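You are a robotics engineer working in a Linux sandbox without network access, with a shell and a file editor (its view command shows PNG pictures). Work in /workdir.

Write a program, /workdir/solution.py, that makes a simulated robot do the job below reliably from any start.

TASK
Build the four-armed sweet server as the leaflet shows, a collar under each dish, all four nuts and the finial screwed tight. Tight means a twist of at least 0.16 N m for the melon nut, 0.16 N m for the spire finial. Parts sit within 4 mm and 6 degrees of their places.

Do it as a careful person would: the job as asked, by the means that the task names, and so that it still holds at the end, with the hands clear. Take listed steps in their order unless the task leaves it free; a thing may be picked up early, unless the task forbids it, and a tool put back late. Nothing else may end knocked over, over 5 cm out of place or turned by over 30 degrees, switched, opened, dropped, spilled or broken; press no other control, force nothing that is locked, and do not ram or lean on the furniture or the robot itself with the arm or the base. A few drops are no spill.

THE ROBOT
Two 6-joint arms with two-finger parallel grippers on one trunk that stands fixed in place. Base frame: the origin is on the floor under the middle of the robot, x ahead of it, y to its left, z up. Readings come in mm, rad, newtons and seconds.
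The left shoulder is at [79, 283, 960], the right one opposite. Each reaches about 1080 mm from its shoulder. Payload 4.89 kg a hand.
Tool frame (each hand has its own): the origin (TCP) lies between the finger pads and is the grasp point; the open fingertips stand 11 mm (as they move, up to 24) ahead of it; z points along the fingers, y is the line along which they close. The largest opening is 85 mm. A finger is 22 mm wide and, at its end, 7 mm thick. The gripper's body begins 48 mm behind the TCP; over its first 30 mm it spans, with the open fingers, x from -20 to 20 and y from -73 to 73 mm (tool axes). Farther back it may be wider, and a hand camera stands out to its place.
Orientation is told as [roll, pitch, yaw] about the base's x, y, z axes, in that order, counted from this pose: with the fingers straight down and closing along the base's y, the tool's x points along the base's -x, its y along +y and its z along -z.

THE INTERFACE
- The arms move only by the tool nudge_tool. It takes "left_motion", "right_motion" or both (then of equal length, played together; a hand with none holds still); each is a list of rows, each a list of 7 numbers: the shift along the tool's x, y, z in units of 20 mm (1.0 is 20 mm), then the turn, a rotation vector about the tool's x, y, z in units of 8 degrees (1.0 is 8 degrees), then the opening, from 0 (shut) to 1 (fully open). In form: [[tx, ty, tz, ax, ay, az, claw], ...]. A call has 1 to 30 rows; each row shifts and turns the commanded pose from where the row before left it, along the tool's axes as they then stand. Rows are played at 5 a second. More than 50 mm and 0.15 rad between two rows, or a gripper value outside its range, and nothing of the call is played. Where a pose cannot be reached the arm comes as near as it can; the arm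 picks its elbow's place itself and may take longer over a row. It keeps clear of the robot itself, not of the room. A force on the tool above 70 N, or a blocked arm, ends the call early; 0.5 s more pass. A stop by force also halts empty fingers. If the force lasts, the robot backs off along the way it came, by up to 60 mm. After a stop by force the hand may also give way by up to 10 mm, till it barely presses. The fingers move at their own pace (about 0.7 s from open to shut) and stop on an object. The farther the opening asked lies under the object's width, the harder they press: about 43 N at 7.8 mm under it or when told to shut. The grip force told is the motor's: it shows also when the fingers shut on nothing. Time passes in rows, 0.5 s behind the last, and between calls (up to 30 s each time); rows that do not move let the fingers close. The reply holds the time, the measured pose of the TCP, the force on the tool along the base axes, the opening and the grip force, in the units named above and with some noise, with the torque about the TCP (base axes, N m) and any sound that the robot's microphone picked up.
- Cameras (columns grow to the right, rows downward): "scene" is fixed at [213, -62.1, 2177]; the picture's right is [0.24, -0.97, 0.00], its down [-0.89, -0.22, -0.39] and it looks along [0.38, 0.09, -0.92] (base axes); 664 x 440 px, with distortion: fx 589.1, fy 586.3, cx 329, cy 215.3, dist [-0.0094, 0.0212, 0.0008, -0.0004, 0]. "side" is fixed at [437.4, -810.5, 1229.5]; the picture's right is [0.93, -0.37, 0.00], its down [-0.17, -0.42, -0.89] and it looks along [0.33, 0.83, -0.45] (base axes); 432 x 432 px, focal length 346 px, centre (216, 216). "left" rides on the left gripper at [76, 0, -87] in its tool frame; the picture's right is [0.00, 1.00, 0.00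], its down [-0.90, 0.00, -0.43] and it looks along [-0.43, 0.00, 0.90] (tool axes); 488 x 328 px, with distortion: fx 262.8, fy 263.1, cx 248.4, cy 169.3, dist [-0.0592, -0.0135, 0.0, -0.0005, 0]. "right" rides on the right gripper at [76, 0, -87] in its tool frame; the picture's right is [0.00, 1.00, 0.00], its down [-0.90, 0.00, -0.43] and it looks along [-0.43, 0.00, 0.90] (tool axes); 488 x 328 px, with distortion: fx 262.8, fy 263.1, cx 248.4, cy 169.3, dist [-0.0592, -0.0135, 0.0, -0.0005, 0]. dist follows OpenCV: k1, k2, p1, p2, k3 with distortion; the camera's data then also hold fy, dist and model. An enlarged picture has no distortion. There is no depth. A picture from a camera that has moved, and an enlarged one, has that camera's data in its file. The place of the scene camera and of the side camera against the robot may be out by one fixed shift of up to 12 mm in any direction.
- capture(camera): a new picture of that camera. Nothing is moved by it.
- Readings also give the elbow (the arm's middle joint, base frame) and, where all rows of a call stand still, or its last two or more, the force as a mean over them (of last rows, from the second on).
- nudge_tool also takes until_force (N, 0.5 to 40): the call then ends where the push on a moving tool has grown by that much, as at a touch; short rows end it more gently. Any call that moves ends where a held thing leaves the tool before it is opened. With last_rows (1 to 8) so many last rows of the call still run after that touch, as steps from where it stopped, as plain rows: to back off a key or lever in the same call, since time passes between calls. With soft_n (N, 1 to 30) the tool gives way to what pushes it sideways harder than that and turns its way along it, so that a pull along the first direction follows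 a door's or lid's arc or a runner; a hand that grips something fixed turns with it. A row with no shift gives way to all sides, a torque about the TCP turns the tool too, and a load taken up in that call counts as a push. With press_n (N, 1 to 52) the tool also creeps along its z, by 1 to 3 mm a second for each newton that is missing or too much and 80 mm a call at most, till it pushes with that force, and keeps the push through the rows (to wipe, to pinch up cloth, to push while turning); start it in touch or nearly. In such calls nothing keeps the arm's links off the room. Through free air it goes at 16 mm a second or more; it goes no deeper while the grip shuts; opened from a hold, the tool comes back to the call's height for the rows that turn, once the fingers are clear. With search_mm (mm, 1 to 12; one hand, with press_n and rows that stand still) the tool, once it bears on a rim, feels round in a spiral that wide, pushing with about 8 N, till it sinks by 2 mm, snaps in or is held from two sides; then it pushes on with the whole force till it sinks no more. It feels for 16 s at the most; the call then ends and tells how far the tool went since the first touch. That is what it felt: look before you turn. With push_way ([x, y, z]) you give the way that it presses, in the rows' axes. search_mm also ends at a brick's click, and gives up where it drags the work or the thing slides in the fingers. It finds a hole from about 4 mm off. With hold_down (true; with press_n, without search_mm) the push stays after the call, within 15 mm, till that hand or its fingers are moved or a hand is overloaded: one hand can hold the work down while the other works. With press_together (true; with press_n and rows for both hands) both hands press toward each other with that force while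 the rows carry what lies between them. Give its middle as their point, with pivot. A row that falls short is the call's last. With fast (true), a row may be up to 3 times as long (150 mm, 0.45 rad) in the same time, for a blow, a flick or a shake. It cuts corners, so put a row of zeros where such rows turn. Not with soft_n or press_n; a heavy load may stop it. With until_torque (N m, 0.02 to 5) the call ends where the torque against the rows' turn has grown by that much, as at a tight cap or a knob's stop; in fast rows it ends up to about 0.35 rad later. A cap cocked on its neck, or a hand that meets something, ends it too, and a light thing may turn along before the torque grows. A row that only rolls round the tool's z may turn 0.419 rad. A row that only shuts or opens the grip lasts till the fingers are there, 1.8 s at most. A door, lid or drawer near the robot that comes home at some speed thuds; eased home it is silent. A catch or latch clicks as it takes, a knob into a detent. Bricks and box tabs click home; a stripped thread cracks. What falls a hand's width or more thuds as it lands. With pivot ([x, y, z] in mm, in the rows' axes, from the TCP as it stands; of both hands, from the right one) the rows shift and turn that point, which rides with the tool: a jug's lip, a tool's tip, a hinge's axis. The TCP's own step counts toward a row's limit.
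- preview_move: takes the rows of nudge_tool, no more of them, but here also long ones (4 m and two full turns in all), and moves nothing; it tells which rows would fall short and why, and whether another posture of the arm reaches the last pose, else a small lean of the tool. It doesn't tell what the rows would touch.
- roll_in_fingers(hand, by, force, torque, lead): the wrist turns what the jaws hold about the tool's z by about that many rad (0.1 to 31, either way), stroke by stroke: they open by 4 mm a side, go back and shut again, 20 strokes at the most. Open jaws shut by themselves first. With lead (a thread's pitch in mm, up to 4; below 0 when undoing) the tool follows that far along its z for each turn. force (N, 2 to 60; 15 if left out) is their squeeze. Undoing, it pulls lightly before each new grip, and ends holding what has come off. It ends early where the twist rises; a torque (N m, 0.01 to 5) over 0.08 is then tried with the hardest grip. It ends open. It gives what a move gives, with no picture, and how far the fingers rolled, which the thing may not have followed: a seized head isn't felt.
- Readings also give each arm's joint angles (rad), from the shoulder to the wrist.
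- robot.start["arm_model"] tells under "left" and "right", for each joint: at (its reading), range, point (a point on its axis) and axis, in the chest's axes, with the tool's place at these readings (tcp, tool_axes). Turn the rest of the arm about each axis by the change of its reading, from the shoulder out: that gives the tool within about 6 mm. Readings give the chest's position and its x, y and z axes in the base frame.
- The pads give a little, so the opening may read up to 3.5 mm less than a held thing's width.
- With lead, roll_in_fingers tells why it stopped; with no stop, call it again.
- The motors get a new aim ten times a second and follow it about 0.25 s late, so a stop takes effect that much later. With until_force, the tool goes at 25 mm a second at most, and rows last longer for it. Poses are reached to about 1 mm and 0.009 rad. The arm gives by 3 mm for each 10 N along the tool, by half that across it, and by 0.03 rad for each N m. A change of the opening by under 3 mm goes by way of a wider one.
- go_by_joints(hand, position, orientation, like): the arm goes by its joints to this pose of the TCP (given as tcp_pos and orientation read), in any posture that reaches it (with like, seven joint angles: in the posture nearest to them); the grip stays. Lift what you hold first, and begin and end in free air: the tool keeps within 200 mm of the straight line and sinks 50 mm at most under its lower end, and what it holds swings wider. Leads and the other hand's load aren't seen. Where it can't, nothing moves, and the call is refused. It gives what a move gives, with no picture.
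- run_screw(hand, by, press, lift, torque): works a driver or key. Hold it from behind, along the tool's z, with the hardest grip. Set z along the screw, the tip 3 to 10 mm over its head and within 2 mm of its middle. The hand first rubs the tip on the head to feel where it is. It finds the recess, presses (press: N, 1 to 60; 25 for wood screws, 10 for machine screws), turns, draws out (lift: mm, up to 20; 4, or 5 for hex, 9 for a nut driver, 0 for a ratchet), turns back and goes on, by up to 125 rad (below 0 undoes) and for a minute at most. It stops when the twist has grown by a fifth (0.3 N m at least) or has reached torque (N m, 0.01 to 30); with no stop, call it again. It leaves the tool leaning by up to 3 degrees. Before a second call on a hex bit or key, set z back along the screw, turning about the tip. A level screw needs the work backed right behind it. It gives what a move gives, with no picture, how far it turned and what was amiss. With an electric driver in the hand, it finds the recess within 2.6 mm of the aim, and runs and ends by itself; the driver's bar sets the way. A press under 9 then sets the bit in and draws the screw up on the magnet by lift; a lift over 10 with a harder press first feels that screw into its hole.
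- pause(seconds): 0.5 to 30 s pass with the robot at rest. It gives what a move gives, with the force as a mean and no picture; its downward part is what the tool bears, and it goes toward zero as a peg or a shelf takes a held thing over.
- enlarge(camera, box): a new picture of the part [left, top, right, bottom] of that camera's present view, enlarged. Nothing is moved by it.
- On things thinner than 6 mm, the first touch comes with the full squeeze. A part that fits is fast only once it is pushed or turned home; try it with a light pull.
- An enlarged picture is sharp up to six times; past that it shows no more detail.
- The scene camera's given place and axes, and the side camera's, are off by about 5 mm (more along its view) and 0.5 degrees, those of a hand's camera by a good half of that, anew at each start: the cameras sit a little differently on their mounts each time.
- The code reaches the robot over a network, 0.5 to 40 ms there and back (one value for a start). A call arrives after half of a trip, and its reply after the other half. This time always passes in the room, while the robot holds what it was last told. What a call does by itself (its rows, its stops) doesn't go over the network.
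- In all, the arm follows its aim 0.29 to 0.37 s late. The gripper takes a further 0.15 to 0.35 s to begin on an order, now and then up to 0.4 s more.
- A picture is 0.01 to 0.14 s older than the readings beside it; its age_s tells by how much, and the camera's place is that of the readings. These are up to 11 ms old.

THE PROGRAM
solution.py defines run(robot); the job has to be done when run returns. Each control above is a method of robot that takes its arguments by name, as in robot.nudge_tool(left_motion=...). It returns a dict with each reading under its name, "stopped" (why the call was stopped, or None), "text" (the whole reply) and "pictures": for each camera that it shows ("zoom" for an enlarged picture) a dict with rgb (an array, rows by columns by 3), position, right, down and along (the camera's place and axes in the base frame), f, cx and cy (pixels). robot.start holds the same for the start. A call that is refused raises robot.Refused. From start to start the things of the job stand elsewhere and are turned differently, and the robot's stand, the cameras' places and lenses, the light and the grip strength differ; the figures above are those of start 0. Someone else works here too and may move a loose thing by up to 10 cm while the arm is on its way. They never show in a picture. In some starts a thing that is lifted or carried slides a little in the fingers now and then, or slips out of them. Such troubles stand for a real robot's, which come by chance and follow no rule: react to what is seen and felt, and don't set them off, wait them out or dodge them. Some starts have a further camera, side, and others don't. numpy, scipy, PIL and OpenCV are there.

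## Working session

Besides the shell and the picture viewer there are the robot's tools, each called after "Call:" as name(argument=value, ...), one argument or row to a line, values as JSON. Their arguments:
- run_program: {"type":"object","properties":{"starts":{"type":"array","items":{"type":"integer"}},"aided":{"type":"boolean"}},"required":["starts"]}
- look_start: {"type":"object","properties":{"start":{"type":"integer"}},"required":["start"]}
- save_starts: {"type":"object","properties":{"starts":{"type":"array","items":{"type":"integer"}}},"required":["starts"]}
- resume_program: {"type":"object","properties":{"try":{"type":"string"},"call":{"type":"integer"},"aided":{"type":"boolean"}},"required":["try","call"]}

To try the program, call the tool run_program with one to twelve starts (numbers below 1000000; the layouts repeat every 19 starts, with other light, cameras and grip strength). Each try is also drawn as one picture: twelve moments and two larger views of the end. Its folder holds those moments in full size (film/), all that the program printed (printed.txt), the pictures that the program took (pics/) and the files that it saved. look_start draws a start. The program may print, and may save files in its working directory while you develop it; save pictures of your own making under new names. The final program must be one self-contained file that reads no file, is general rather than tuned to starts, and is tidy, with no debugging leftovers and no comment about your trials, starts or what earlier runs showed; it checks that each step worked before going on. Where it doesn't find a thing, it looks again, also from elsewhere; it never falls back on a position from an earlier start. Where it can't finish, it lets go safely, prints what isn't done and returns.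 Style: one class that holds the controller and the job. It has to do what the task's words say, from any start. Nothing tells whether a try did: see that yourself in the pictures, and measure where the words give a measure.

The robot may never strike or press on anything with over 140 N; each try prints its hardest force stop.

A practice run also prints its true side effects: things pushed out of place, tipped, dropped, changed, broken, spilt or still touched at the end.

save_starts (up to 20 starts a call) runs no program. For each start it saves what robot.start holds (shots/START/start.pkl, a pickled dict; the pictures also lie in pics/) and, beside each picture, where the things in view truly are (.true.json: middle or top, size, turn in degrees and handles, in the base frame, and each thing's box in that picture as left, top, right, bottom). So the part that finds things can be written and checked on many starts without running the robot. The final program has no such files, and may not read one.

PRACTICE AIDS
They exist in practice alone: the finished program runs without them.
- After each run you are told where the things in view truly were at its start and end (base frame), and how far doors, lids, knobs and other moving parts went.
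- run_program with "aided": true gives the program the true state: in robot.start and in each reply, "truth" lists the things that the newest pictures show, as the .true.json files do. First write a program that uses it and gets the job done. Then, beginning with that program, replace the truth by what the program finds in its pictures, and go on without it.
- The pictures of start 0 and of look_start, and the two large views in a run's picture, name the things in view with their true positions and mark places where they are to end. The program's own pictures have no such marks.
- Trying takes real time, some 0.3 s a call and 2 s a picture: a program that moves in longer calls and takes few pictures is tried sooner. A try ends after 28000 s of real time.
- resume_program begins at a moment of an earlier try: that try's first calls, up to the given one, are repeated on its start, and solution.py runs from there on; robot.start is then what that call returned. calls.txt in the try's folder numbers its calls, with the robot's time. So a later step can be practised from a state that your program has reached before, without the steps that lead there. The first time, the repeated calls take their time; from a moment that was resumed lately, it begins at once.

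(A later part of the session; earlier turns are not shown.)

```bash
cd /workdir && cat src/a_geometry.py src/b_vision.py
```

```text
"""Builds the four-armed sweet server.

Lengths are in mm and angles in rad. A pose is a 4 x 4 matrix. A part's frame has its origin
under the middle of its foot (for a scroll arm: of its peg), with z up.
"""
from collections import Counter
from itertools import groupby, product, takewhile
from types import SimpleNamespace as Record

import cv2
import numpy as np
from numpy.linalg import inv, norm
from scipy.optimize import least_squares
from scipy.spatial import cKDTree
from scipy.spatial.distance import cdist
from scipy.spatial.transform import Rotation

X, Y, Z = np.eye(3)
DEG = np.pi / 180


# ---------------------------------------------------------------- poses

def unit(v):
    return v / norm(v, axis=-1, keepdims=True)


def frame(at=(0, 0, 0), turn=None):
    """A pose from a place and a rotation, the latter as a matrix or a rotation vector."""
    pose = np.eye(4)
    pose[:3, 3] = at
    if turn is not None:
        pose[:3, :3] = turn if np.ndim(turn) == 2 else cv2.Rodrigues(np.array(turn, float))[0]
    return pose


def carried(pose, points):
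    return points @ pose[:3, :3].T + pose[:3, 3]


def shifted(pose, by):
    return frame(by) @ pose


def turn_of(matrix):
    return Rotation.from_matrix(matrix[:3, :3]).as_rotvec()


def tilt_of(pose):
    return np.arccos(np.clip(pose[2, 2], -1, 1))


def heading(v):
    return np.arctan2(v[1], v[0])


def level(angle):
    return np.array([np.cos(angle), np.sin(angle), 0.0])


def apart(a, b):
    """The level distance between two poses."""
    return norm(a[:2, 3] - b[:2, 3])


def spun(angle):
    return frame(turn=Z * angle)


def turned(pose, turn):
    """The pose turned about its own origin by a rotation vector in base axes."""
    return frame(pose[:3, 3], frame(turn=turn)[:3, :3] @ pose[:3, :3])


def swing(a, b):
    """The smallest rotation that takes one direction to another."""
    across = np.cross(a, b)
    return unit(across + 1e-12) * np.arctan2(norm(across), a @ b)


def between(a, b, share):
    return shifted(turned(a, share * turn_of(b @ inv(a))), share * (b - a)[:3, 3])


def track(a, b):
    """Poses from one to another, 40 mm apart at the most."""
    return [between(a, b, share) for share in np.linspace(0, 1, int(norm((a - b)[:3, 3]) / 40) + 2)]


def distance_from(points, cell=2):
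    """A function that tells how far places are from the nearest of the points, seen from above."""
    size = np.array([1400, 2400]) // cell

    def cells(places):
        return tuple(np.moveaxis(np.clip((places[..., :2] + (0, 1200)) / cell, 0, size - 1).astype(int), -1, 0))

    free = np.ones(size, np.uint8)
    free[cells(points)] = 0
    field = cell * cv2.distanceTransform(free, cv2.DIST_L2, 5)
    return lambda places: field[cells(places)]


# ---------------------------------------------------------------- the parts

def ring(radius, z, x=0.0, count=60):
    a = np.arange(count) * 2 * np.pi / count
    return np.c_[x + radius * np.cos(a), radius * np.sin(a), np.full(count, z)]


def lathe(profile, x=0.0):
    """Convex pieces of a turned body, from its (radius, height) profile."""
    return [np.r_[ring(*low, x), ring(*high, x)] for low, high in zip(profile, profile[1:])]


def block(xs, ys, zs):
    return np.array(list(product(xs, ys, zs)), float)


def tube(path, radius):
    ball = np.vstack([ring(radius * np.cos(a), radius * np.sin(a), count=20)
                      for a in np.linspace(-1.5, 1.5, 11)])
    knots = [np.array([x, 0, z]) for x, z in path]
    return [np.r_[ball + a, ball + b] for a, b in zip(knots, knots[1:])]


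def oblong(xs, ys, z):
    return block(xs, ys, [z])[[0, 2, 3, 1]]


def skin(pieces, pitch=4.0):
    """Points over convex pieces, for checks of room."""
    points = []
    for piece in pieces:
        if len(piece) == 8:
            points.append(block(*(np.linspace(low, high, int((high - low) / pitch) + 2)
                                  for low, high in zip(piece[0], piece[-1]))))
        else:
            low, high = np.split(piece, 2)
            points.append(np.vstack(np.linspace(low, high, int(norm(high - low, axis=1).max() / pitch) + 2)))
    points = np.vstack(points)
    return points[np.unique(np.round(points / pitch), axis=0, return_index=True)[1]]


def shape(pieces, creases=(), floor=(), sole=()):
    """Convex pieces give a body's outline. Creases are closed edges seen from above, those of the sole
    are seen from below. A hollow body has a floor."""
    points = skin([*pieces, *floor])
    return Record(pieces=pieces, creases=creases, sole=sole, hollow=bool(floor), skin=points, tree=cKDTree(points))


def pin(foot, tip, x=0.0):
    return lathe([(2.9, foot), (2.9, tip - 1.6), (2.1, tip)], x)


def dish(radius, floor):
    return shape(lathe([(floor, 0), (radius - 1.2, 17.5), (radius, 18.2), (radius, 19.5)]),
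                 [ring(radius, 19.5), ring(radius - 2.2, 19.5), ring(BORE, DISH_FLOOR)],
                 lathe([(BORE, DISH_FLOOR), (floor, DISH_FLOOR)]))


BORE = 3.55
DISH_FLOOR = 2.5
COLLAR_HEIGHT = 9.6
COLUMN_HEIGHT = 74.7
HUB_TOP, BOSS_TOP, ROD_TOP = 65.4, 74.3, 170.4
SOCKET_RADIUS = 21.7
PEG_LENGTH, ARM_SPAN, CUP_TOP, STUD_TOP = 20.5, 92.95, 28.0, 49.0
RACK_TOP = 22.5
SOCKETS = [spun(k * np.pi / 2) @ frame((SOCKET_RADIUS, 0, HUB_TOP - PEG_LENGTH)) for k in range(4)]

SHAPES = {
    "base": shape(
        lathe([(67.2, 0), (67.2, 5.3), (58, 6), (57, 10), (17, 25), (12, 33), (12, 37), (30, 38.5),
               (33.9, 42), (33.9, HUB_TOP - 1), (33.2, HUB_TOP), (11.9, HUB_TOP), (11.9, BOSS_TOP)])
        + pin(BOSS_TOP, ROD_TOP),
        [ring(33.2, HUB_TOP), ring(11.7, BOSS_TOP)]
        + [carried(s, oblong((-6.45, 5.15), (-5.8, 5.8), PEG_LENGTH)) for s in SOCKETS]),
    "arm": shape(
        [block((-4.4, 4.4), (-4.4, 4.4), (0.5, PEG_LENGTH)),
         block((-6.5, 14.4), (-6.1, 6.1), (PEG_LENGTH, 28.5))]
        + tube([(14, 26), (24, 31), (29, 31.6), (34, 30), (38, 26.7), (55, 6.6), (59, 3.3),
                (64, 2.4), (87, 2.4), (91.5, 4.4), (ARM_SPAN, 9), (ARM_SPAN, 17)], 4.63)
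        + lathe([(5, 17), (11.46, 24.5), (11.46, CUP_TOP)], ARM_SPAN) + pin(CUP_TOP, STUD_TOP, ARM_SPAN),
        [ring(11.46, CUP_TOP, ARM_SPAN)]),
    "column": shape(
        lathe([(26, 0), (26, 2.3), (12, 5), (8.7, 13), (14.05, 25.6), (13.3, 36.9), (7.15, 61.3),
               (11.5, 69.9), (11.5, COLUMN_HEIGHT)]),
        [ring(11.5, COLUMN_HEIGHT), ring(3.4, COLUMN_HEIGHT)]),
    "collar": shape(
        lathe([(10.8, 0), (12.2, 1.8), (12.75, 7.1), (14.09, 9.07), (14.09, COLLAR_HEIGHT)]),
        [ring(14.09, COLLAR_HEIGHT), ring(BORE, COLLAR_HEIGHT)], sole=[ring(4.2, 0), ring(12.2, 1.8)]),
    "small dish": dish(45.0, 32.0),
    "large dish": dish(60.0, 48.0),
    "nut": shape(lathe([(9, 0), (9, 2.5), (7, 4), (12.25, 10.4), (12.25, 19.4), (11, 21.4), (3.8, 26.7)])),
    "finial": shape(lathe([(10.65, 0), (10.65, 2.3), (7.2, 5.5), (12.7, 12.1), (12.7, 21.5), (5.5, 28.8),
                           (6.2, 33.5), (0.8, 47.4)])),
    "rack": shape([block((-16, 16), (-105, 105), (0, RACK_TOP)), block((-11.5, 11.5), (-126.5, 126.5), (0, 3))],
                  [oblong((-5.4, 5.4), (y - 5.4, y + 5.4), RACK_TOP) for y in (-82, -27.4, 27.4, 82)]
                  + [oblong((-16, 16), (-105, 105), RACK_TOP)]),
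}
COUNTS = {"base": 1, "large dish": 1, "small dish": 4, "rack": 1, "column": 1, "arm": 4, "collar": 5,
          "finial": 1, "nut": 4}
WALLS = {"small dish": 38.0, "large dish": 53.0}  # how far out the middle of a dish's wall is
THREADED = ("nut", "finial")
SMALL = ("collar", *THREADED)
# How parts stand and, after that, how they lie: rotation vectors in degrees.
TILTS = {"arm": [(0, -1, 0), (84.7, -4.3, 0), (-84.7, -4.3, 0)], "column": [(0, 0, 0), (101.4, 0, 0)],
         "collar": [(0, 0, 0), (76, 0, 0), (180, 0, 0)], "nut": [(0, 0, 0), (90, 0, 0)],
         "finial": [(0, 0, 0), (90, 0, 0)]}


def resting(kind, turn):
    """A part turned that way, with its middle over the origin and its lowest point at z = 0."""
    points = carried(frame(turn=turn), np.vstack(SHAPES[kind].pieces))
    low, high = points.min(0), points.max(0)
    return frame((-(low + high)[0] / 2, -(low + high)[1] / 2, -low[2]), turn)


def rests(kind):
    """The ways in which a part may rest on the table, the first of them upright."""
    return [resting(kind, np.radians(tilt)) for tilt in TILTS.get(kind, [(0, 0, 0)])]


def all_round(rest):
    """A resting pose in all its turns about the vertical; just one if its own axis is vertical."""
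    return [spun(k * 10 * DEG) @ rest for k in range(1 if np.allclose(rest[:2, 2], 0) else 36)]


def leaning(kind, pose):
    """Poses in which a part may lean on something or lie on it. A small part may have tumbled any way."""
    tilts, lifts = ((15, 30, 45, 60, 105, 125, 145, 165), [0]) if kind in SMALL else ((0, 9, 18, 28), (0, 10, 20))
    start = np.eye(4) if kind in SMALL else pose
    return [shifted(resting(kind, turned(start, level(way * DEG) * tilt * DEG)[:3, :3]), Z * lift)
            for tilt, lift in product(tilts, lifts) for way in range(0, 360 if tilt else 1, 20)]


def upright(pose):
    return pose[2, 2] > 0.9


def plumb(pose):
    return abs(pose[2, 2]) > 0.99


def lowest(kind, pose):
    return carried(pose, np.vstack(SHAPES[kind].pieces))[:, 2].min()


def points_of(thing):
    return carried(thing.pose, SHAPES[thing.kind].skin)


def middle_of(thing):
    points = points_of(thing)
    return (points.min(0) + points.max(0)) / 2


def within(dish, place):
    """Whether a place is over a dish's floor, inside its wall."""
    return dish.kind in WALLS and norm(place[:2] - dish.pose[:2, 3]) < WALLS[dish.kind] and place[2] > dish.pose[2, 3]


def around(points, others, margin):
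    """Those of the points, which are sorted by y, that are in a box round the others."""
    low, high = others.min(0) - margin, others.max(0) + margin
    points = points[slice(*np.searchsorted(points[:, 1], (low[1], high[1])))]
    return points[(points[:, 2] > low[2]) & (points[:, 0] > low[0]) & (points[:, 0] < high[0])]


# What the next part on a pin rests on, in the frame of the part below it.
SEATS = {"base": Z * BOSS_TOP, "arm": np.array([ARM_SPAN, 0, CUP_TOP]), "column": Z * COLUMN_HEIGHT,
         "collar": Z * COLLAR_HEIGHT, "small dish": Z * DISH_FLOOR, "large dish": Z * DISH_FLOOR}
# The leaflet's steps after the base: which part goes on which posts. Posts 0 to 3 are the sockets
# with their arms' studs, post 4 is the rod.
ROD, STUDS = 4, [0, 1, 2, 3]
STEPS = [("arm", STUDS), ("column", [ROD]), ("collar", STUDS), ("small dish", STUDS), ("nut", STUDS),
         ("collar", [ROD]), ("large dish", [ROD]), ("finial", [ROD])]


def design(base, steps):
    """The server on a base at this pose after so many steps, as parts with their posts."""
    parts, tops = [Record(kind="base", pose=base, post=ROD)], {}
    tops[ROD] = parts[0]
    for kind, posts in STEPS[:steps]:
        for post in posts:
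            pose = tops[post].pose @ frame(SEATS[tops[post].kind]) if post in tops else base @ SOCKETS[post]
            tops[post] = Record(kind=kind, pose=pose, post=post)
            parts.append(tops[post])
    return parts


# ---------------------------------------------------------------- pictures

def view_of(picture):
    """A picture with its camera's pose. hidden marks the pixels that are to be ignored."""
    axes = Rotation.from_matrix(np.c_[picture["right"], picture["down"], picture["along"]]).as_matrix()
    rgb = picture["rgb"]
    return Record(pose=frame(picture["position"], axes), f=picture["f"], rgb=rgb, tones=tones(rgb),
                  centre=np.array([picture["cx"], picture["cy"]]), hidden=np.zeros(rgb.shape[:2], np.uint8))


def changed(record, **fields):
    return Record(**{**vars(record), **fields})


def project(view, points):
    q = carried(inv(view.pose), points)
    return view.centre + view.f * q[..., :2] / np.maximum(q[..., 2:], 1.0)


def on_plane(view, pixels, z):
    """Where the rays through these pixels meet the level z."""
    flat = (np.asarray(pixels, float) - view.centre) / view.f
    rays = np.concatenate([flat, np.ones_like(flat[..., :1])], -1) @ view.pose[:3, :3].T
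    return view.pose[:3, 3] + rays * (z - view.pose[2, 3]) / np.minimum(rays[..., 2:], -1e-3)


def scale_at(view, point):
    """Pixels to the mm."""
    return view.f / max(carried(inv(view.pose), point)[2], 1.0)


def in_picture(view, pixels, margin=2):
    size = np.array(view.rgb.shape[1::-1])
    return ((pixels >= margin) & (pixels <= size - 1 - margin)).all(-1)


def tones(rgb, blur=0.9):
    """Brightness and two hues on a log scale, so that exposure and colour cast drop out."""
    r, g, b = cv2.split(np.log(cv2.GaussianBlur(rgb.astype(np.float32), (0, 0), blur) + 14))
    return cv2.merge([(r + g + b) / 3, 1.5 * (r - g), 1.5 * (g - b)])


def sample(image, pixels):
    pixels = np.asarray(pixels, np.float32)
    return cv2.remap(image, pixels[..., 0], pixels[..., 1], cv2.INTER_LINEAR,
                     borderMode=cv2.BORDER_REPLICATE)


def paint(mask, pixels):
    hull = cv2.convexHull(np.round(np.clip(pixels, -3e4, 3e4) * 16).astype(np.int32))
    cv2.fillConvexPoly(mask, hull, 1, shift=4)


def shadow(view, pieces, pose):
    """The pixels that a body covers."""
    mask = np.zeros(view.rgb.shape[:2], np.uint8)
    for piece in pieces:
        paint(mask, project(view, carried(pose, piece)))
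    return mask


def covered(mask, pixels):
    column, row = np.clip(np.round(pixels), 0, np.array(mask.shape[::-1]) - 1).astype(int).T
    return mask[row, column] > 0


def shown(view, points, margin=2):
    """The share of the points that are in the picture and not hidden."""
    pixels = project(view, points)
    return (in_picture(view, pixels, margin) & ~covered(view.hidden, pixels)).mean()


def along_loop(loop, pixels, spacing):
    """Evenly spaced points of a closed line, with its direction at each."""
    run = np.r_[0, np.cumsum(norm(np.roll(pixels, -1, 0) - pixels, axis=1) + 1e-9)]
    marks = np.linspace(0, run[-1], int(np.clip(run[-1] / spacing, 8, 400)), endpoint=False)
    side = np.searchsorted(run, marks, "right") - 1
    step = (np.roll(loop, -1, 0) - loop)[side]
    return loop[side] + step * ((marks - run[side]) / np.diff(run)[side])[:, None], unit(step + 1e-9)


def traced(view, pose, points, ways):
    """The pixels of edge points and the edge's normals in the picture."""
    pixels = project(view, carried(pose, points))
    along = unit(project(view, carried(pose, points + 0.01 * ways)) - pixels + 1e-12)
    return pixels, np.c_[along[:, 1], -along[:, 0]]


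def outline(view, body, pose, spacing=5):
    """The body's edges that show in a view, as points and directions in its own frame."""
    mask, edges = shadow(view, body.pieces, pose), []
    for piece in body.pieces:
        pixels = project(view, carried(pose, piece))
        hull = cv2.convexHull(pixels.astype(np.float32), returnPoints=False)[:, 0]
        points, ways = along_loop(piece[hull], pixels[hull], spacing)
        pixels, normals = traced(view, pose, points, ways)
        free = ~covered(mask, pixels + 1.8 * normals)
        edges.append(np.c_[points, ways][free])
    eye = carried(inv(pose), view.pose[:3, 3])
    for crease in body.creases:
        if eye[2] > crease[0, 2] + 5:
            points, ways = along_loop(crease, project(view, carried(pose, crease)), spacing)
            above = [p for p in body.pieces if not body.hollow
                     and p[:, 2].min() > crease[0, 2] - 0.1 and p[:, 2].max() > crease[0, 2] + 0.1]
            hidden = covered(shadow(view, above, pose), project(view, carried(pose, points)))
            edges.append(np.c_[points, ways][~hidden])
    edges += [np.hstack(along_loop(crease, project(view, carried(pose, crease)), spacing))
              for crease in body.sole if eye[2] < -5]
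    edges = np.vstack(edges)
    pixels = project(view, carried(pose, edges[:, :3]))
    edges = edges[in_picture(view, pixels, 4) & ~covered(view.hidden, pixels)]
    return edges[:, :3], edges[:, 3:]


def nearest_edges(view, pixels, normals, reach):
    """For each pixel, the offset of the best edge along its normal, and that edge's strength."""
    offsets = np.arange(-reach - 1, reach + 1.01, 0.5)
    profile = sample(view.tones, pixels[:, None] + normals[:, None] * offsets[:, None])
    slope, offsets = norm(profile[:, 2:] - profile[:, :-2], axis=2), offsets[1:-1]
    inner = slope[:, 1:-1]
    peaks = (inner >= slope[:, :-2]) & (inner >= slope[:, 2:])
    merit = peaks * np.sqrt(inner) * np.exp(-0.7 * (offsets[1:-1] / reach) ** 2)
    rows, best = np.arange(len(pixels)), merit.argmax(1) + 1
    low, top, high = (slope[rows, best + k] for k in (-1, 0, 1))
    fine = np.clip(0.25 * (low - high) / np.minimum(low - 2 * top + high, -1e-6), -0.25, 0.25)
    return offsets[best] + fine, np.clip(top / 0.06 - 0.25, 0, 1) * (merit.max(1) > 0)


def edge_maps(view, cell, count=12):
    """For each direction, how clear an edge across it lies in each cell of the picture."""
    dx, dy = (cv2.Sobel(view.tones, cv2.CV_32F, *d, scale=0.125) for d in ((1, 0), (0, 1)))
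    xx, xy, yy = (dx * dx).sum(2), (dx * dy).sum(2), (dy * dy).sum(2)
    clear = np.clip(np.sqrt(xx + yy) / 0.07 - 0.2, 0, 1)
    double = np.arctan2(2 * xy, xx - yy)
    maps = []
    for a in np.arange(count) * 2 * np.pi / count:
        one = clear * np.maximum(np.cos(double - a), 0) ** 4
        one = cv2.GaussianBlur(cv2.dilate(one.astype(np.float32), np.ones((cell, cell))), (0, 0), 0.5 * cell)
        maps.append(one[::cell, ::cell])
    return np.array(maps)


def best_shift(view, maps, cell, body, pose, reach):
    """Slides the body's edges over the picture: the best score and the pose that goes with it."""
    points, ways = outline(view, body, pose, spacing=max(5, 2 * cell))
    if len(points) < 12:
        return 0.0, pose
    pixels, normals = traced(view, pose, points, ways)
    kinds = np.round(np.arctan2(normals[:, 1], normals[:, 0]) / np.pi * len(maps)).astype(int) % len(maps)
    middle = carried(pose, points.mean(0))
    n = int(np.ceil(reach * scale_at(view, middle) / cell))
    padded = np.pad(maps, ((0, 0), (n, n + 1), (n, n + 1)))
    total = sum(padded[k, v:v + 2 * n + 1, u:u + 2 * n + 1]
                for k, (u, v) in zip(kinds, np.round(pixels / cell).astype(int))) / len(points)
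    row, column = np.unravel_index(total.argmax(), total.shape)
    moved = on_plane(view, project(view, middle) + cell * np.array([column - n, row - n]), middle[2])
    return total.max(), shifted(pose, moved - middle)


def fit(views, body, pose, spread, search=0.0, variants=(), about=(0, 0, 0), reaches=(1.6, 1.0, 0.6, 0.5)):
    """Fits a body's edges to the views. Gives its pose and the share of the edges that were found.

    spread holds how far the pose may be out along and round the base axes, turning about the body's
    point `about`. With search, the pose and its variants are first slid that far over the first view.
    """
    prior, spread = pose, np.maximum(spread, 1e-6)
    if search:
        cell = max(1, round(0.5 * scale_at(views[0], pose[:3, 3])))
        maps = edge_maps(views[0], cell)
        _, pose, prior = max(((*best_shift(views[0], maps, cell, body, p, search), p) for p in (pose, *variants)),
                             key=lambda tried: tried[0])
    pivot = frame(about)
    for reach in reaches:
        centre = carried(pose, np.array(about, float))
        rows, misses, weights, hits = [], [], [], []
        for view in views:
            points, ways = outline(view, body, pose)
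            if len(points) < 12:
                continue
            pixels, normals = traced(view, pose, points, ways)
            scale = scale_at(view, centre)
            offsets, strength = nearest_edges(view, pixels, normals, max(reach * scale, 2.0))
            world = carried(pose, points)
            pull = np.stack([((project(view, world + 0.01 * axis) - pixels) * normals).sum(1)
                             for axis in (X, Y, Z)], 1) * 100 / scale
            rows.append(np.c_[pull, np.cross(world - centre, pull)])
            misses.append(offsets / scale)
            weights.append(strength)
            hits.append(strength * (np.abs(offsets) < max(0.35 * scale, 1.2)))
        if not rows:
            return pose, 0.0
        rows, misses, weights = np.vstack(rows), np.concatenate(misses), np.concatenate(weights)
        drift = np.r_[(pose @ pivot - prior @ pivot)[:3, 3], turn_of(pose[:3, :3] @ prior[:3, :3].T)]
        step = np.zeros(6)
        for _ in range(8):
            trust = weights / (1 + ((misses - rows @ step) / (0.35 * reach)) ** 2) / 0.5 ** 2
            step = np.linalg.solve((rows.T * trust) @ rows + np.diag(spread ** -2),
                                   (rows.T * trust) @ misses - drift / spread ** 2)
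        pose = frame(centre + step[:3], step[3:]) @ frame(-centre) @ pose
    return pose, float(np.concatenate(hits).mean())
```

```bash
cd /workdir && cat src/c_survey.py src/d_arms.py
```

```text
# ---------------------------------------------------------------- finding things on the table

def overhead(views, table, scale=1.2):
    """Joins views from one place into a single one that looks straight down on the table."""
    (near, far), (right, left) = (480, 1240), (-900, 840)
    eye = views[0].pose[:3, 3]
    width, height = int((left - right) * scale), int((far - near) * scale)
    top = Record(pose=frame(eye, np.c_[-Y, -X, -Z]), f=scale * (eye[2] - table),
                 centre=scale * np.array([left - eye[1], far - eye[0]]))
    ground = on_plane(top, np.dstack(np.meshgrid(np.arange(width), np.arange(height))), table)
    colours, filled = np.ones((height, width, 3), np.float32), np.zeros((height, width), bool)
    for view in views:
        pixels = project(view, ground)
        seen = in_picture(view, pixels, -1.5) & (sample(view.hidden, pixels) == 0)
        patch = sample(view.rgb, pixels)[seen] + 1.0
        if filled[seen].any():
            patch *= np.median((colours[seen] / patch)[filled[seen]], 0)
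        colours[seen], filled[seen] = patch, True
    colours[~filled] = np.median(colours[filled], 0)
    top.rgb, top.hidden = np.clip(colours, 0, 255).astype(np.uint8), (~filled).astype(np.uint8)
    top.tones = tones(top.rgb)
    return top


def cropped(view, point, radius):
    """The part of a view round a point, and the slice of the picture that it takes."""
    middle, half = project(view, point), radius * scale_at(view, point)
    size = np.array(view.rgb.shape[1::-1])
    low, high = np.clip(middle - half, 0, size - 2).astype(int), np.clip(middle + half, 2, size).astype(int)
    window = np.s_[low[1]:high[1], low[0]:high[0]]
    return Record(pose=view.pose, f=view.f, centre=view.centre - low, rgb=view.rgb[window],
                  tones=view.tones[window], hidden=view.hidden[window]), window


def unlike_wood(view):
    """How each pixel's tones differ from those of the table top round it."""
    offset, gain = np.array([3, -0.5, -0.5]), np.array([80, 120, 120])
    small = cv2.resize(view.tones, None, fx=0.125, fy=0.125, interpolation=cv2.INTER_AREA)
    wood = cv2.medianBlur(np.clip((small - offset) * gain, 0, 255).astype(np.uint8), 41) / gain + offset
    return view.tones - cv2.resize(wood.astype(np.float32), view.rgb.shape[1::-1])


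def front_edge(top, table):
    """The x of the table's front edge, where the hue changes all along a row."""
    height, width = top.rgb.shape[:2]
    xs = on_plane(top, np.c_[np.zeros(height), np.arange(height)], table)[:, 0]
    hues = top.tones[:, width // 4:-width // 4, 1:]
    return xs[np.argmax(np.median(norm(hues - np.roll(hues, 12, 0), axis=2), 1) * (xs < 700))] + 5


def leaflet_outline(top, on_table):
    """The pixels round the leaflet, the one large pale patch over the table; None if it isn't seen."""
    blue = top.rgb[..., 2]
    pale = (blue > 1.7 * np.median(blue[on_table])) & on_table
    pale = cv2.morphologyEx(pale.astype(np.uint8), cv2.MORPH_OPEN, np.ones((7, 7)))
    patches = [cv2.convexHull(c) for c in cv2.findContours(pale, cv2.RETR_EXTERNAL, cv2.CHAIN_APPROX_SIMPLE)[0]]
    patches = [p for p in patches if cv2.contourArea(p) > 12000 and p[:, 0, 1].min() < 150
               and abs(p[:, 0, 0].mean() / blue.shape[1] - 0.5) < 0.25]
    return cv2.convexHull(np.vstack(patches))[:, 0] if patches else None


def cover(view, stuff, body, pose, reach):
    """Slides a body's shadow over a map of stuff: how well it is filled at best, and where."""
    place = pose[:3, 3]
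    near, window = cropped(view, place, norm(body.skin, axis=1).max() + reach + 12)
    inside = shadow(near, body.pieces, pose)
    if inside.sum() < 50:
        return 0.0, pose
    around = cv2.dilate(inside, np.ones((11, 11))) - cv2.dilate(inside, np.ones((3, 3)))
    u, v, width, height = cv2.boundingRect(around)
    pattern = (inside / inside.sum() - around / max(around.sum(), 1))[v:v + height, u:u + width]
    n = int(reach * scale_at(view, place))
    area = np.pad(stuff[window], n)[v:v + height + 2 * n, u:u + width + 2 * n]
    _, score, _, corner = cv2.minMaxLoc(cv2.matchTemplate(area, pattern.astype(np.float32), cv2.TM_CCORR))
    return score, shifted(pose, on_plane(near, project(near, place) + corner - n, place[2]) - place)


def peaks(stuff, blur, least):
    smooth = cv2.GaussianBlur(stuff, (0, 0), blur)
    tops = (smooth == cv2.dilate(smooth, np.ones((4 * blur, 4 * blur)))) & (smooth > least)
    return np.argwhere(tops)[:, ::-1]


def stuff_maps(top):
    """For each kind of thing, how much each pixel of an overhead view looks like its material."""
    light, red, yellow = cv2.split(unlike_wood(top))
    glare = np.clip((light - 0.45) / 0.25, 0, 1)
    brass = np.maximum(np.clip((yellow - 0.1) / 0.25, 0, 1), glare)
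    steel = np.maximum(np.clip((-red - 0.03) / 0.12, 0, 1) * (yellow < 0.35), glare)
    return {kind: steel if body.hollow else brass for kind, body in SHAPES.items()} | {
        "rack": np.clip((light - 0.1) / 0.2, 0, 1)}


def radius_of(body):
    return norm(np.ptp(body.skin, axis=0)[:2]) / 2


def match_at(top, stuff, kind, pose, search=0.0):
    """Fits a part to an overhead view from near its pose. The score counts both filling and edges."""
    body = SHAPES[kind]
    spread = (5, 5, 0.1, 0.01, 0.01, 0.1) if kind == "arm" or not upright(pose) else (5, 5, 0.1, 0, 0, 0)
    pose, share = fit([cropped(top, pose[:3, 3], 2 * radius_of(body) + 60)[0]], body, pose, spread, search,
                      reaches=(4, 3, 2, 1.5))
    filled = cover(top, stuff, body, pose, 1)[0]
    return Record(kind=kind, pose=pose, score=share + (0.3 + filled / 2 if body.hollow else filled))


def matches_for(top, table, stuff, kind):
    """Tries a kind of part on every patch of its stuff."""
    body, size = SHAPES[kind], radius_of(SHAPES[kind])
    poses = [pose for rest in rests(kind)[:1 if kind in SMALL else None] for pose in all_round(rest)]
    for seed in on_plane(top, peaks(stuff, 20 if size > 60 else 10, 0.12), table):
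        tries = [cover(top, stuff, body, shifted(rest, seed), 0.8 * size) for rest in poses]
        for filled, pose in sorted(tries, key=lambda tried: -tried[0])[:4]:
            if filled > (0.05 if body.hollow else 0.3):
                yield match_at(top, stuff, kind, pose, size * body.hollow)


def find_things(top, table, free, counts):
    """The best matches for so many things of each kind in the free pixels of an overhead view."""
    stuffs, free, wanted, found = stuff_maps(top), free.astype(np.uint8), dict(counts), []
    for group in (["base"], ["large dish", "small dish"], ["column"], ["arm"], ["rack"], SMALL):
        matches = [match for kind in group if wanted.get(kind)
                   for match in matches_for(top, table, stuffs[kind] * free, kind)]
        for match in sorted(matches, key=lambda match: -match.score):
            taken = shadow(top, SHAPES[match.kind].pieces, match.pose)
            if wanted[match.kind] and match.score > 0.95 and free[taken > 0].mean() > 0.7:
                found.append(match)
                wanted[match.kind] -= 1
                free &= 1 - cv2.dilate(taken, np.ones((5, 5)))
    return found


# ---------------------------------------------------------------- the arms and hands
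# A hand's frame is its tool frame turned so that z points back to the wrist and the camera sits at -x.

SIDES = {"left": 1, "right": -1}
TOOL_AXES = np.array([-1, 1, -1])
SHOULDER = np.array([60.0, -420.0, 960.0])
UPPER_ARM, FOREARM, WRIST_STEP, WRIST_SIDE, HAND_LENGTH = 425.0, 392.0, 100.0, 134.0, 242.0
FULL_GAP = 85.0
AMPLE = 13.0        # room enough to pass at speed
CAMERA_MOUNT = frame((-76.3, 0, 86.55), -Y * 25.47 * DEG) @ frame(turn=np.c_[Y, X, -Z])


def posture(hand, poses):
    """For poses of a hand: the reach that is left (below 0: none), the last joint's angle, and
    the centres of balls that make up the wrist and forearm. The left arm mirrors the right one."""
    mirror = np.array([1, -SIDES[hand], 1])
    at, across, along = poses[..., :3, 3] * mirror, -poses[..., :3, 0] * mirror, -poses[..., :3, 2] * mirror
    wrist = at - HAND_LENGTH * along - SHOULDER
    bearing = np.arctan2(wrist[..., 1], wrist[..., 0]) - np.arcsin(
        np.minimum(WRIST_SIDE / norm(wrist[..., :2], axis=-1), 1))
    outward = np.stack([np.cos(bearing), np.sin(bearing), 0 * bearing], -1)
    sideways = np.cross(Z, outward)
    step = unit(np.cross(along, sideways))
    knuckle = wrist - WRIST_STEP * step
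    end = knuckle - WRIST_SIDE * sideways
    span = norm(end, axis=-1)
    roll = np.arctan2(-(across * np.cross(along, step)).sum(-1), -(across * step).sum(-1))
    slack = np.minimum.reduce([UPPER_ARM + FOREARM - span, span - 220, (2.98 - abs(roll)) * 600,
                               (-along[..., 2] - 0.3) * 600])
    rise = np.sqrt(np.maximum(UPPER_ARM ** 2 - (span / 2 + 15) ** 2, 0))[..., None]
    elbow = end / 2 + rise * np.cross(unit(end), sideways)
    balls = [wrist, (wrist + knuckle) / 2, knuckle + 10 * sideways]
    balls += [knuckle + (end - knuckle) * t for t in (0.35, 0.7, 1.05)] + [end + (elbow - end) * t for t in (0.15, 0.3)]
    return Record(slack=slack, roll=roll, balls=(np.stack(balls, -2) + SHOULDER) * mirror)


def finger_reach(gap):
    """How far the fingertips stand ahead of the TCP."""
    return np.sqrt(57.5 ** 2 - (gap / 2 - 5.5) ** 2) - 33


def hand_boxes(gap):
    """Opposite corners of boxes round a hand: four at the fingers, four at their links, then the body."""
    y, z = gap / 2, -finger_reach(gap)
    halves = [((-11, y, z), (11, y + 7.5, z + 38)), ((-11, y + 6, z + 6), (11, y + 14, z + 40)),
              ((-19, y + 1, z + 37), (19, y + 28, z + 52)), ((-20, min(y + 1, 20), z + 48), (20, max(62, y + 33), 95))]
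    boxes = [np.multiply(half, (1, side, 1)) for half in halves for side in (1, -1)]
    boxes += [((-20, -30, 48), (20, 30, 80)), ((-38, -38, 78), (38, 38, 250)), ((-100, -18, 82), (54, 18, 118))]
    return np.sort(np.array(boxes, float), axis=1)


def room(hand, pose, boxes, points, table):
    """How far each box of the hand, and last the wrist, stays from the points and the table."""
    balls = posture(hand, pose).balls
    middles, halves = boxes.mean(1), np.ptp(boxes, axis=1) / 2
    places, extents = carried(pose, middles), halves @ abs(pose[:3, :3].T)
    local = carried(inv(pose), around(points, np.r_[places - extents, places + extents], 25)).T
    squares = sum(np.maximum(abs(local[k] - middles[:, k, None]) - halves[:, k, None], 0) ** 2 for k in range(3))
    gaps = np.minimum(np.sqrt(squares.min(1, initial=25 ** 2)), (places - extents)[:, 2] - table)
    wrist = min(cdist(around(points, balls, 75), balls).min(initial=75), balls[:, 2].min() - table) - 50
    return np.r_[gaps, wrist]


def awkwardness(hand, poses, gap, points, table):
    """A cost for taking the hand through these poses: infinite where it lacks reach or room."""
    slack = posture(hand, np.array(poses)).slack.min()
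    if slack < 8:
        return np.inf
    boxes, cost = hand_boxes(gap), max(50 - slack, 0) / 25
    for pose in poses:
        gaps = room(hand, pose, boxes, points, table)
        if gaps[:4].min() < 0.6 or gaps[4:].min() < 3:
            return np.inf
        cost += (np.exp(-gaps[:4] / 3).sum() + 4 * np.exp(-gaps[4:] / 6).sum()) / 2
    return cost


def sweep(hand, start, goal):
    """Poses along a straight line, with the last joint turning evenly within its range."""
    tip = swing(start[:3, 2], goal[:3, 2])
    first, last = posture(hand, np.array([start, goal])).roll
    way = (goal - start)[:3, 3]
    steps = int(max(norm(way) / 35, (norm(tip) + abs(last - first)) / 0.13)) + 1
    poses = []
    for share in np.arange(1, steps + 1) / steps:
        pose = shifted(turned(start, share * tip), share * way)
        missing = first + share * (last - first) - posture(hand, pose).roll
        poses.append(pose @ spun(SIDES[hand] * missing))
    return poses


def raised(hand, pose, height):
    """The pose lifted to a height, and drawn toward the shoulder as far as the reach demands."""
    pose = shifted(pose, Z * max(height - pose[2, 3], 0))
    inward = unit((SHOULDER * (1, -SIDES[hand], 1) - pose[:3, 3]) * (1, 1, 0))
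    options = np.array([shifted(pose, inward * d) for d in range(0, 200, 10)])
    return options[np.argmax(posture(hand, options).slack > 7)]


def load_room(kind, pose, points, table):
    """How far a carried part stays from the points and the table."""
    body, own = SHAPES[kind], carried(pose, SHAPES[kind].skin)
    distances = body.tree.query(carried(inv(pose), around(points, own, 25)), distance_upper_bound=25)[0]
    return min(distances.min(initial=25), own[:, 2].min() - table)


def route(hand, start, goal, gaps, table):
    """The lowest way between two poses that has ample room, or else the roomiest; None if there is no way.
    It comes as poses, each with the room on the stretch before it. gaps tells the room that is left at a
    pose. Scant room doesn't count near an end where it is so already."""
    ends = [(end[:3, 3], gaps(end) - 1.5) for end in (start, goal)]

    def leeway(pose):
        left, scant = gaps(pose), np.min([own + 0.15 * norm(pose[:3, 3] - place) for place, own in ends], 0)
        return left[left < scant].min(initial=AMPLE) if posture(hand, pose).slack > 1 else 0

    best, needed = None, 2.5
    for height in table + np.array([0, 50, 75, 100, 130, 170, 210, 250, 300, 360]):
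        corners = [start, raised(hand, start, height), raised(hand, goal, height), goal]
        legs = [(a, b) for a, b in zip(corners, corners[1:]) if not np.allclose(a, b)]
        path = [pose for leg in legs for pose in sweep(hand, *leg)] or [goal]
        rooms = (min(leeway(between(a, b, k / 3)) for k in (1, 2, 3)) for a, b in zip([start] + path, path))
        rooms = list(takewhile(lambda left: left >= needed, rooms))
        if len(rooms) == len(path):
            best, needed = list(zip(path, rooms)), min(min(rooms) + 2, AMPLE)
            if min(rooms) >= AMPLE:
                break
    return best


# ---------------------------------------------------------------- grips

def pinch(at, width, drop, axis=None):
    """A place to pinch a part: how wide it is there, and how far the fingertips may reach below."""
    return Record(at=np.array(at, float), width=width, drop=drop, axis=axis)


# Of a turned part's two pinches, the first is for when it stands and the second for when it lies.
PINCHES = {
    "arm": [pinch((34, 0, 29.5), 9.3, 14, Y), pinch((ARM_SPAN, 0, 26.2), 22.9, 8, X),
            pinch((46.5, 0, 16.6), 9.3, 8, unit(np.array([20.1, 0, 17])))],
    "column": [pinch((0, 0, 72), 23.0, 12), pinch((0, 0, 27), 28.0, 12)],
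    "collar": [pinch((0, 0, 9.3), 28.2, 7.6), pinch((0, 0, 6), 27.5, 10)],
    "nut": [pinch((0, 0, 15), 24.5, 9), pinch((0, 0, 15), 24.5, 11)],
    "finial": [pinch((0, 0, 17), 25.4, 10), pinch((0, 0, 17), 25.4, 11.5)],
}
WALL_SLOPE = 27 * DEG
LEANS = np.array([0, 7, -7, 14, -14, 22, -22, 30, -30, 38, -38, 46, -46, 53, -53]) * DEG
ROUND = [spun(a) for a in np.arange(24) * 15 * DEG]
# The base is too heavy to lift. It is slid, held low by its hub with the hand leaning clear of the rod.
HUB_WIDTH = 67.8
HUB_HOLDS = [turn @ frame(Z * 53, Y * 53 * DEG) @ frame(Z * 5) for turn in ROUND]


def grips(kind, pose, table):
    """Ways to hold a part. The hand poses of one grip differ by a turn about a round part's axis.
    Only a kind's first pinch, on a part that stands true, is firm enough to put it on its post."""
    floor = max(table, lowest(kind, pose))
    if kind in WALLS:
        at_wall = frame((0, WALLS[kind], 8), -X * WALL_SLOPE) @ frame((0, 0, finger_reach(4)))
        for flip in (0, np.pi):
            yield Record(poses=[pose @ turn @ at_wall @ spun(flip) for turn in ROUND], width=4, cost=0,
                         firm=plumb(pose))
        return
    for lean, (rank, place) in product(LEANS, enumerate(PINCHES[kind])):
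        at = carried(pose, place.at)
        if kind != "arm" and upright(pose) == bool(rank):
            continue
        if place.axis is None and plumb(pose):
            groups = [[turn[:3, 1] for turn in ROUND]]
        else:
            axis = unit(np.cross(Z, pose[:3, 2])) if place.axis is None else pose[:3, :3] @ place.axis
            groups = [[axis], [-axis]] if abs(axis[2]) < 0.3 else []
        offset = 6 * np.clip(lean / (30 * DEG), -1, 1) * (place.drop <= 10)
        depth = (min(place.drop, at[2] - floor - 1.5) - (11 - abs(offset)) * abs(np.sin(lean))) / np.cos(lean)
        hold = frame(turn=Y * lean) @ frame((-offset, 0, finger_reach(place.width) - depth))
        for axes in groups:
            across = [unit(np.cross(y, Z)) for y in axes]
            yield Record(poses=[frame(at, np.c_[x, y, np.cross(x, y)]) @ hold for x, y in zip(across, axes)],
                         width=place.width, cost=3 * abs(lean) + 4 * rank, firm=rank == 0 and plumb(pose))
```

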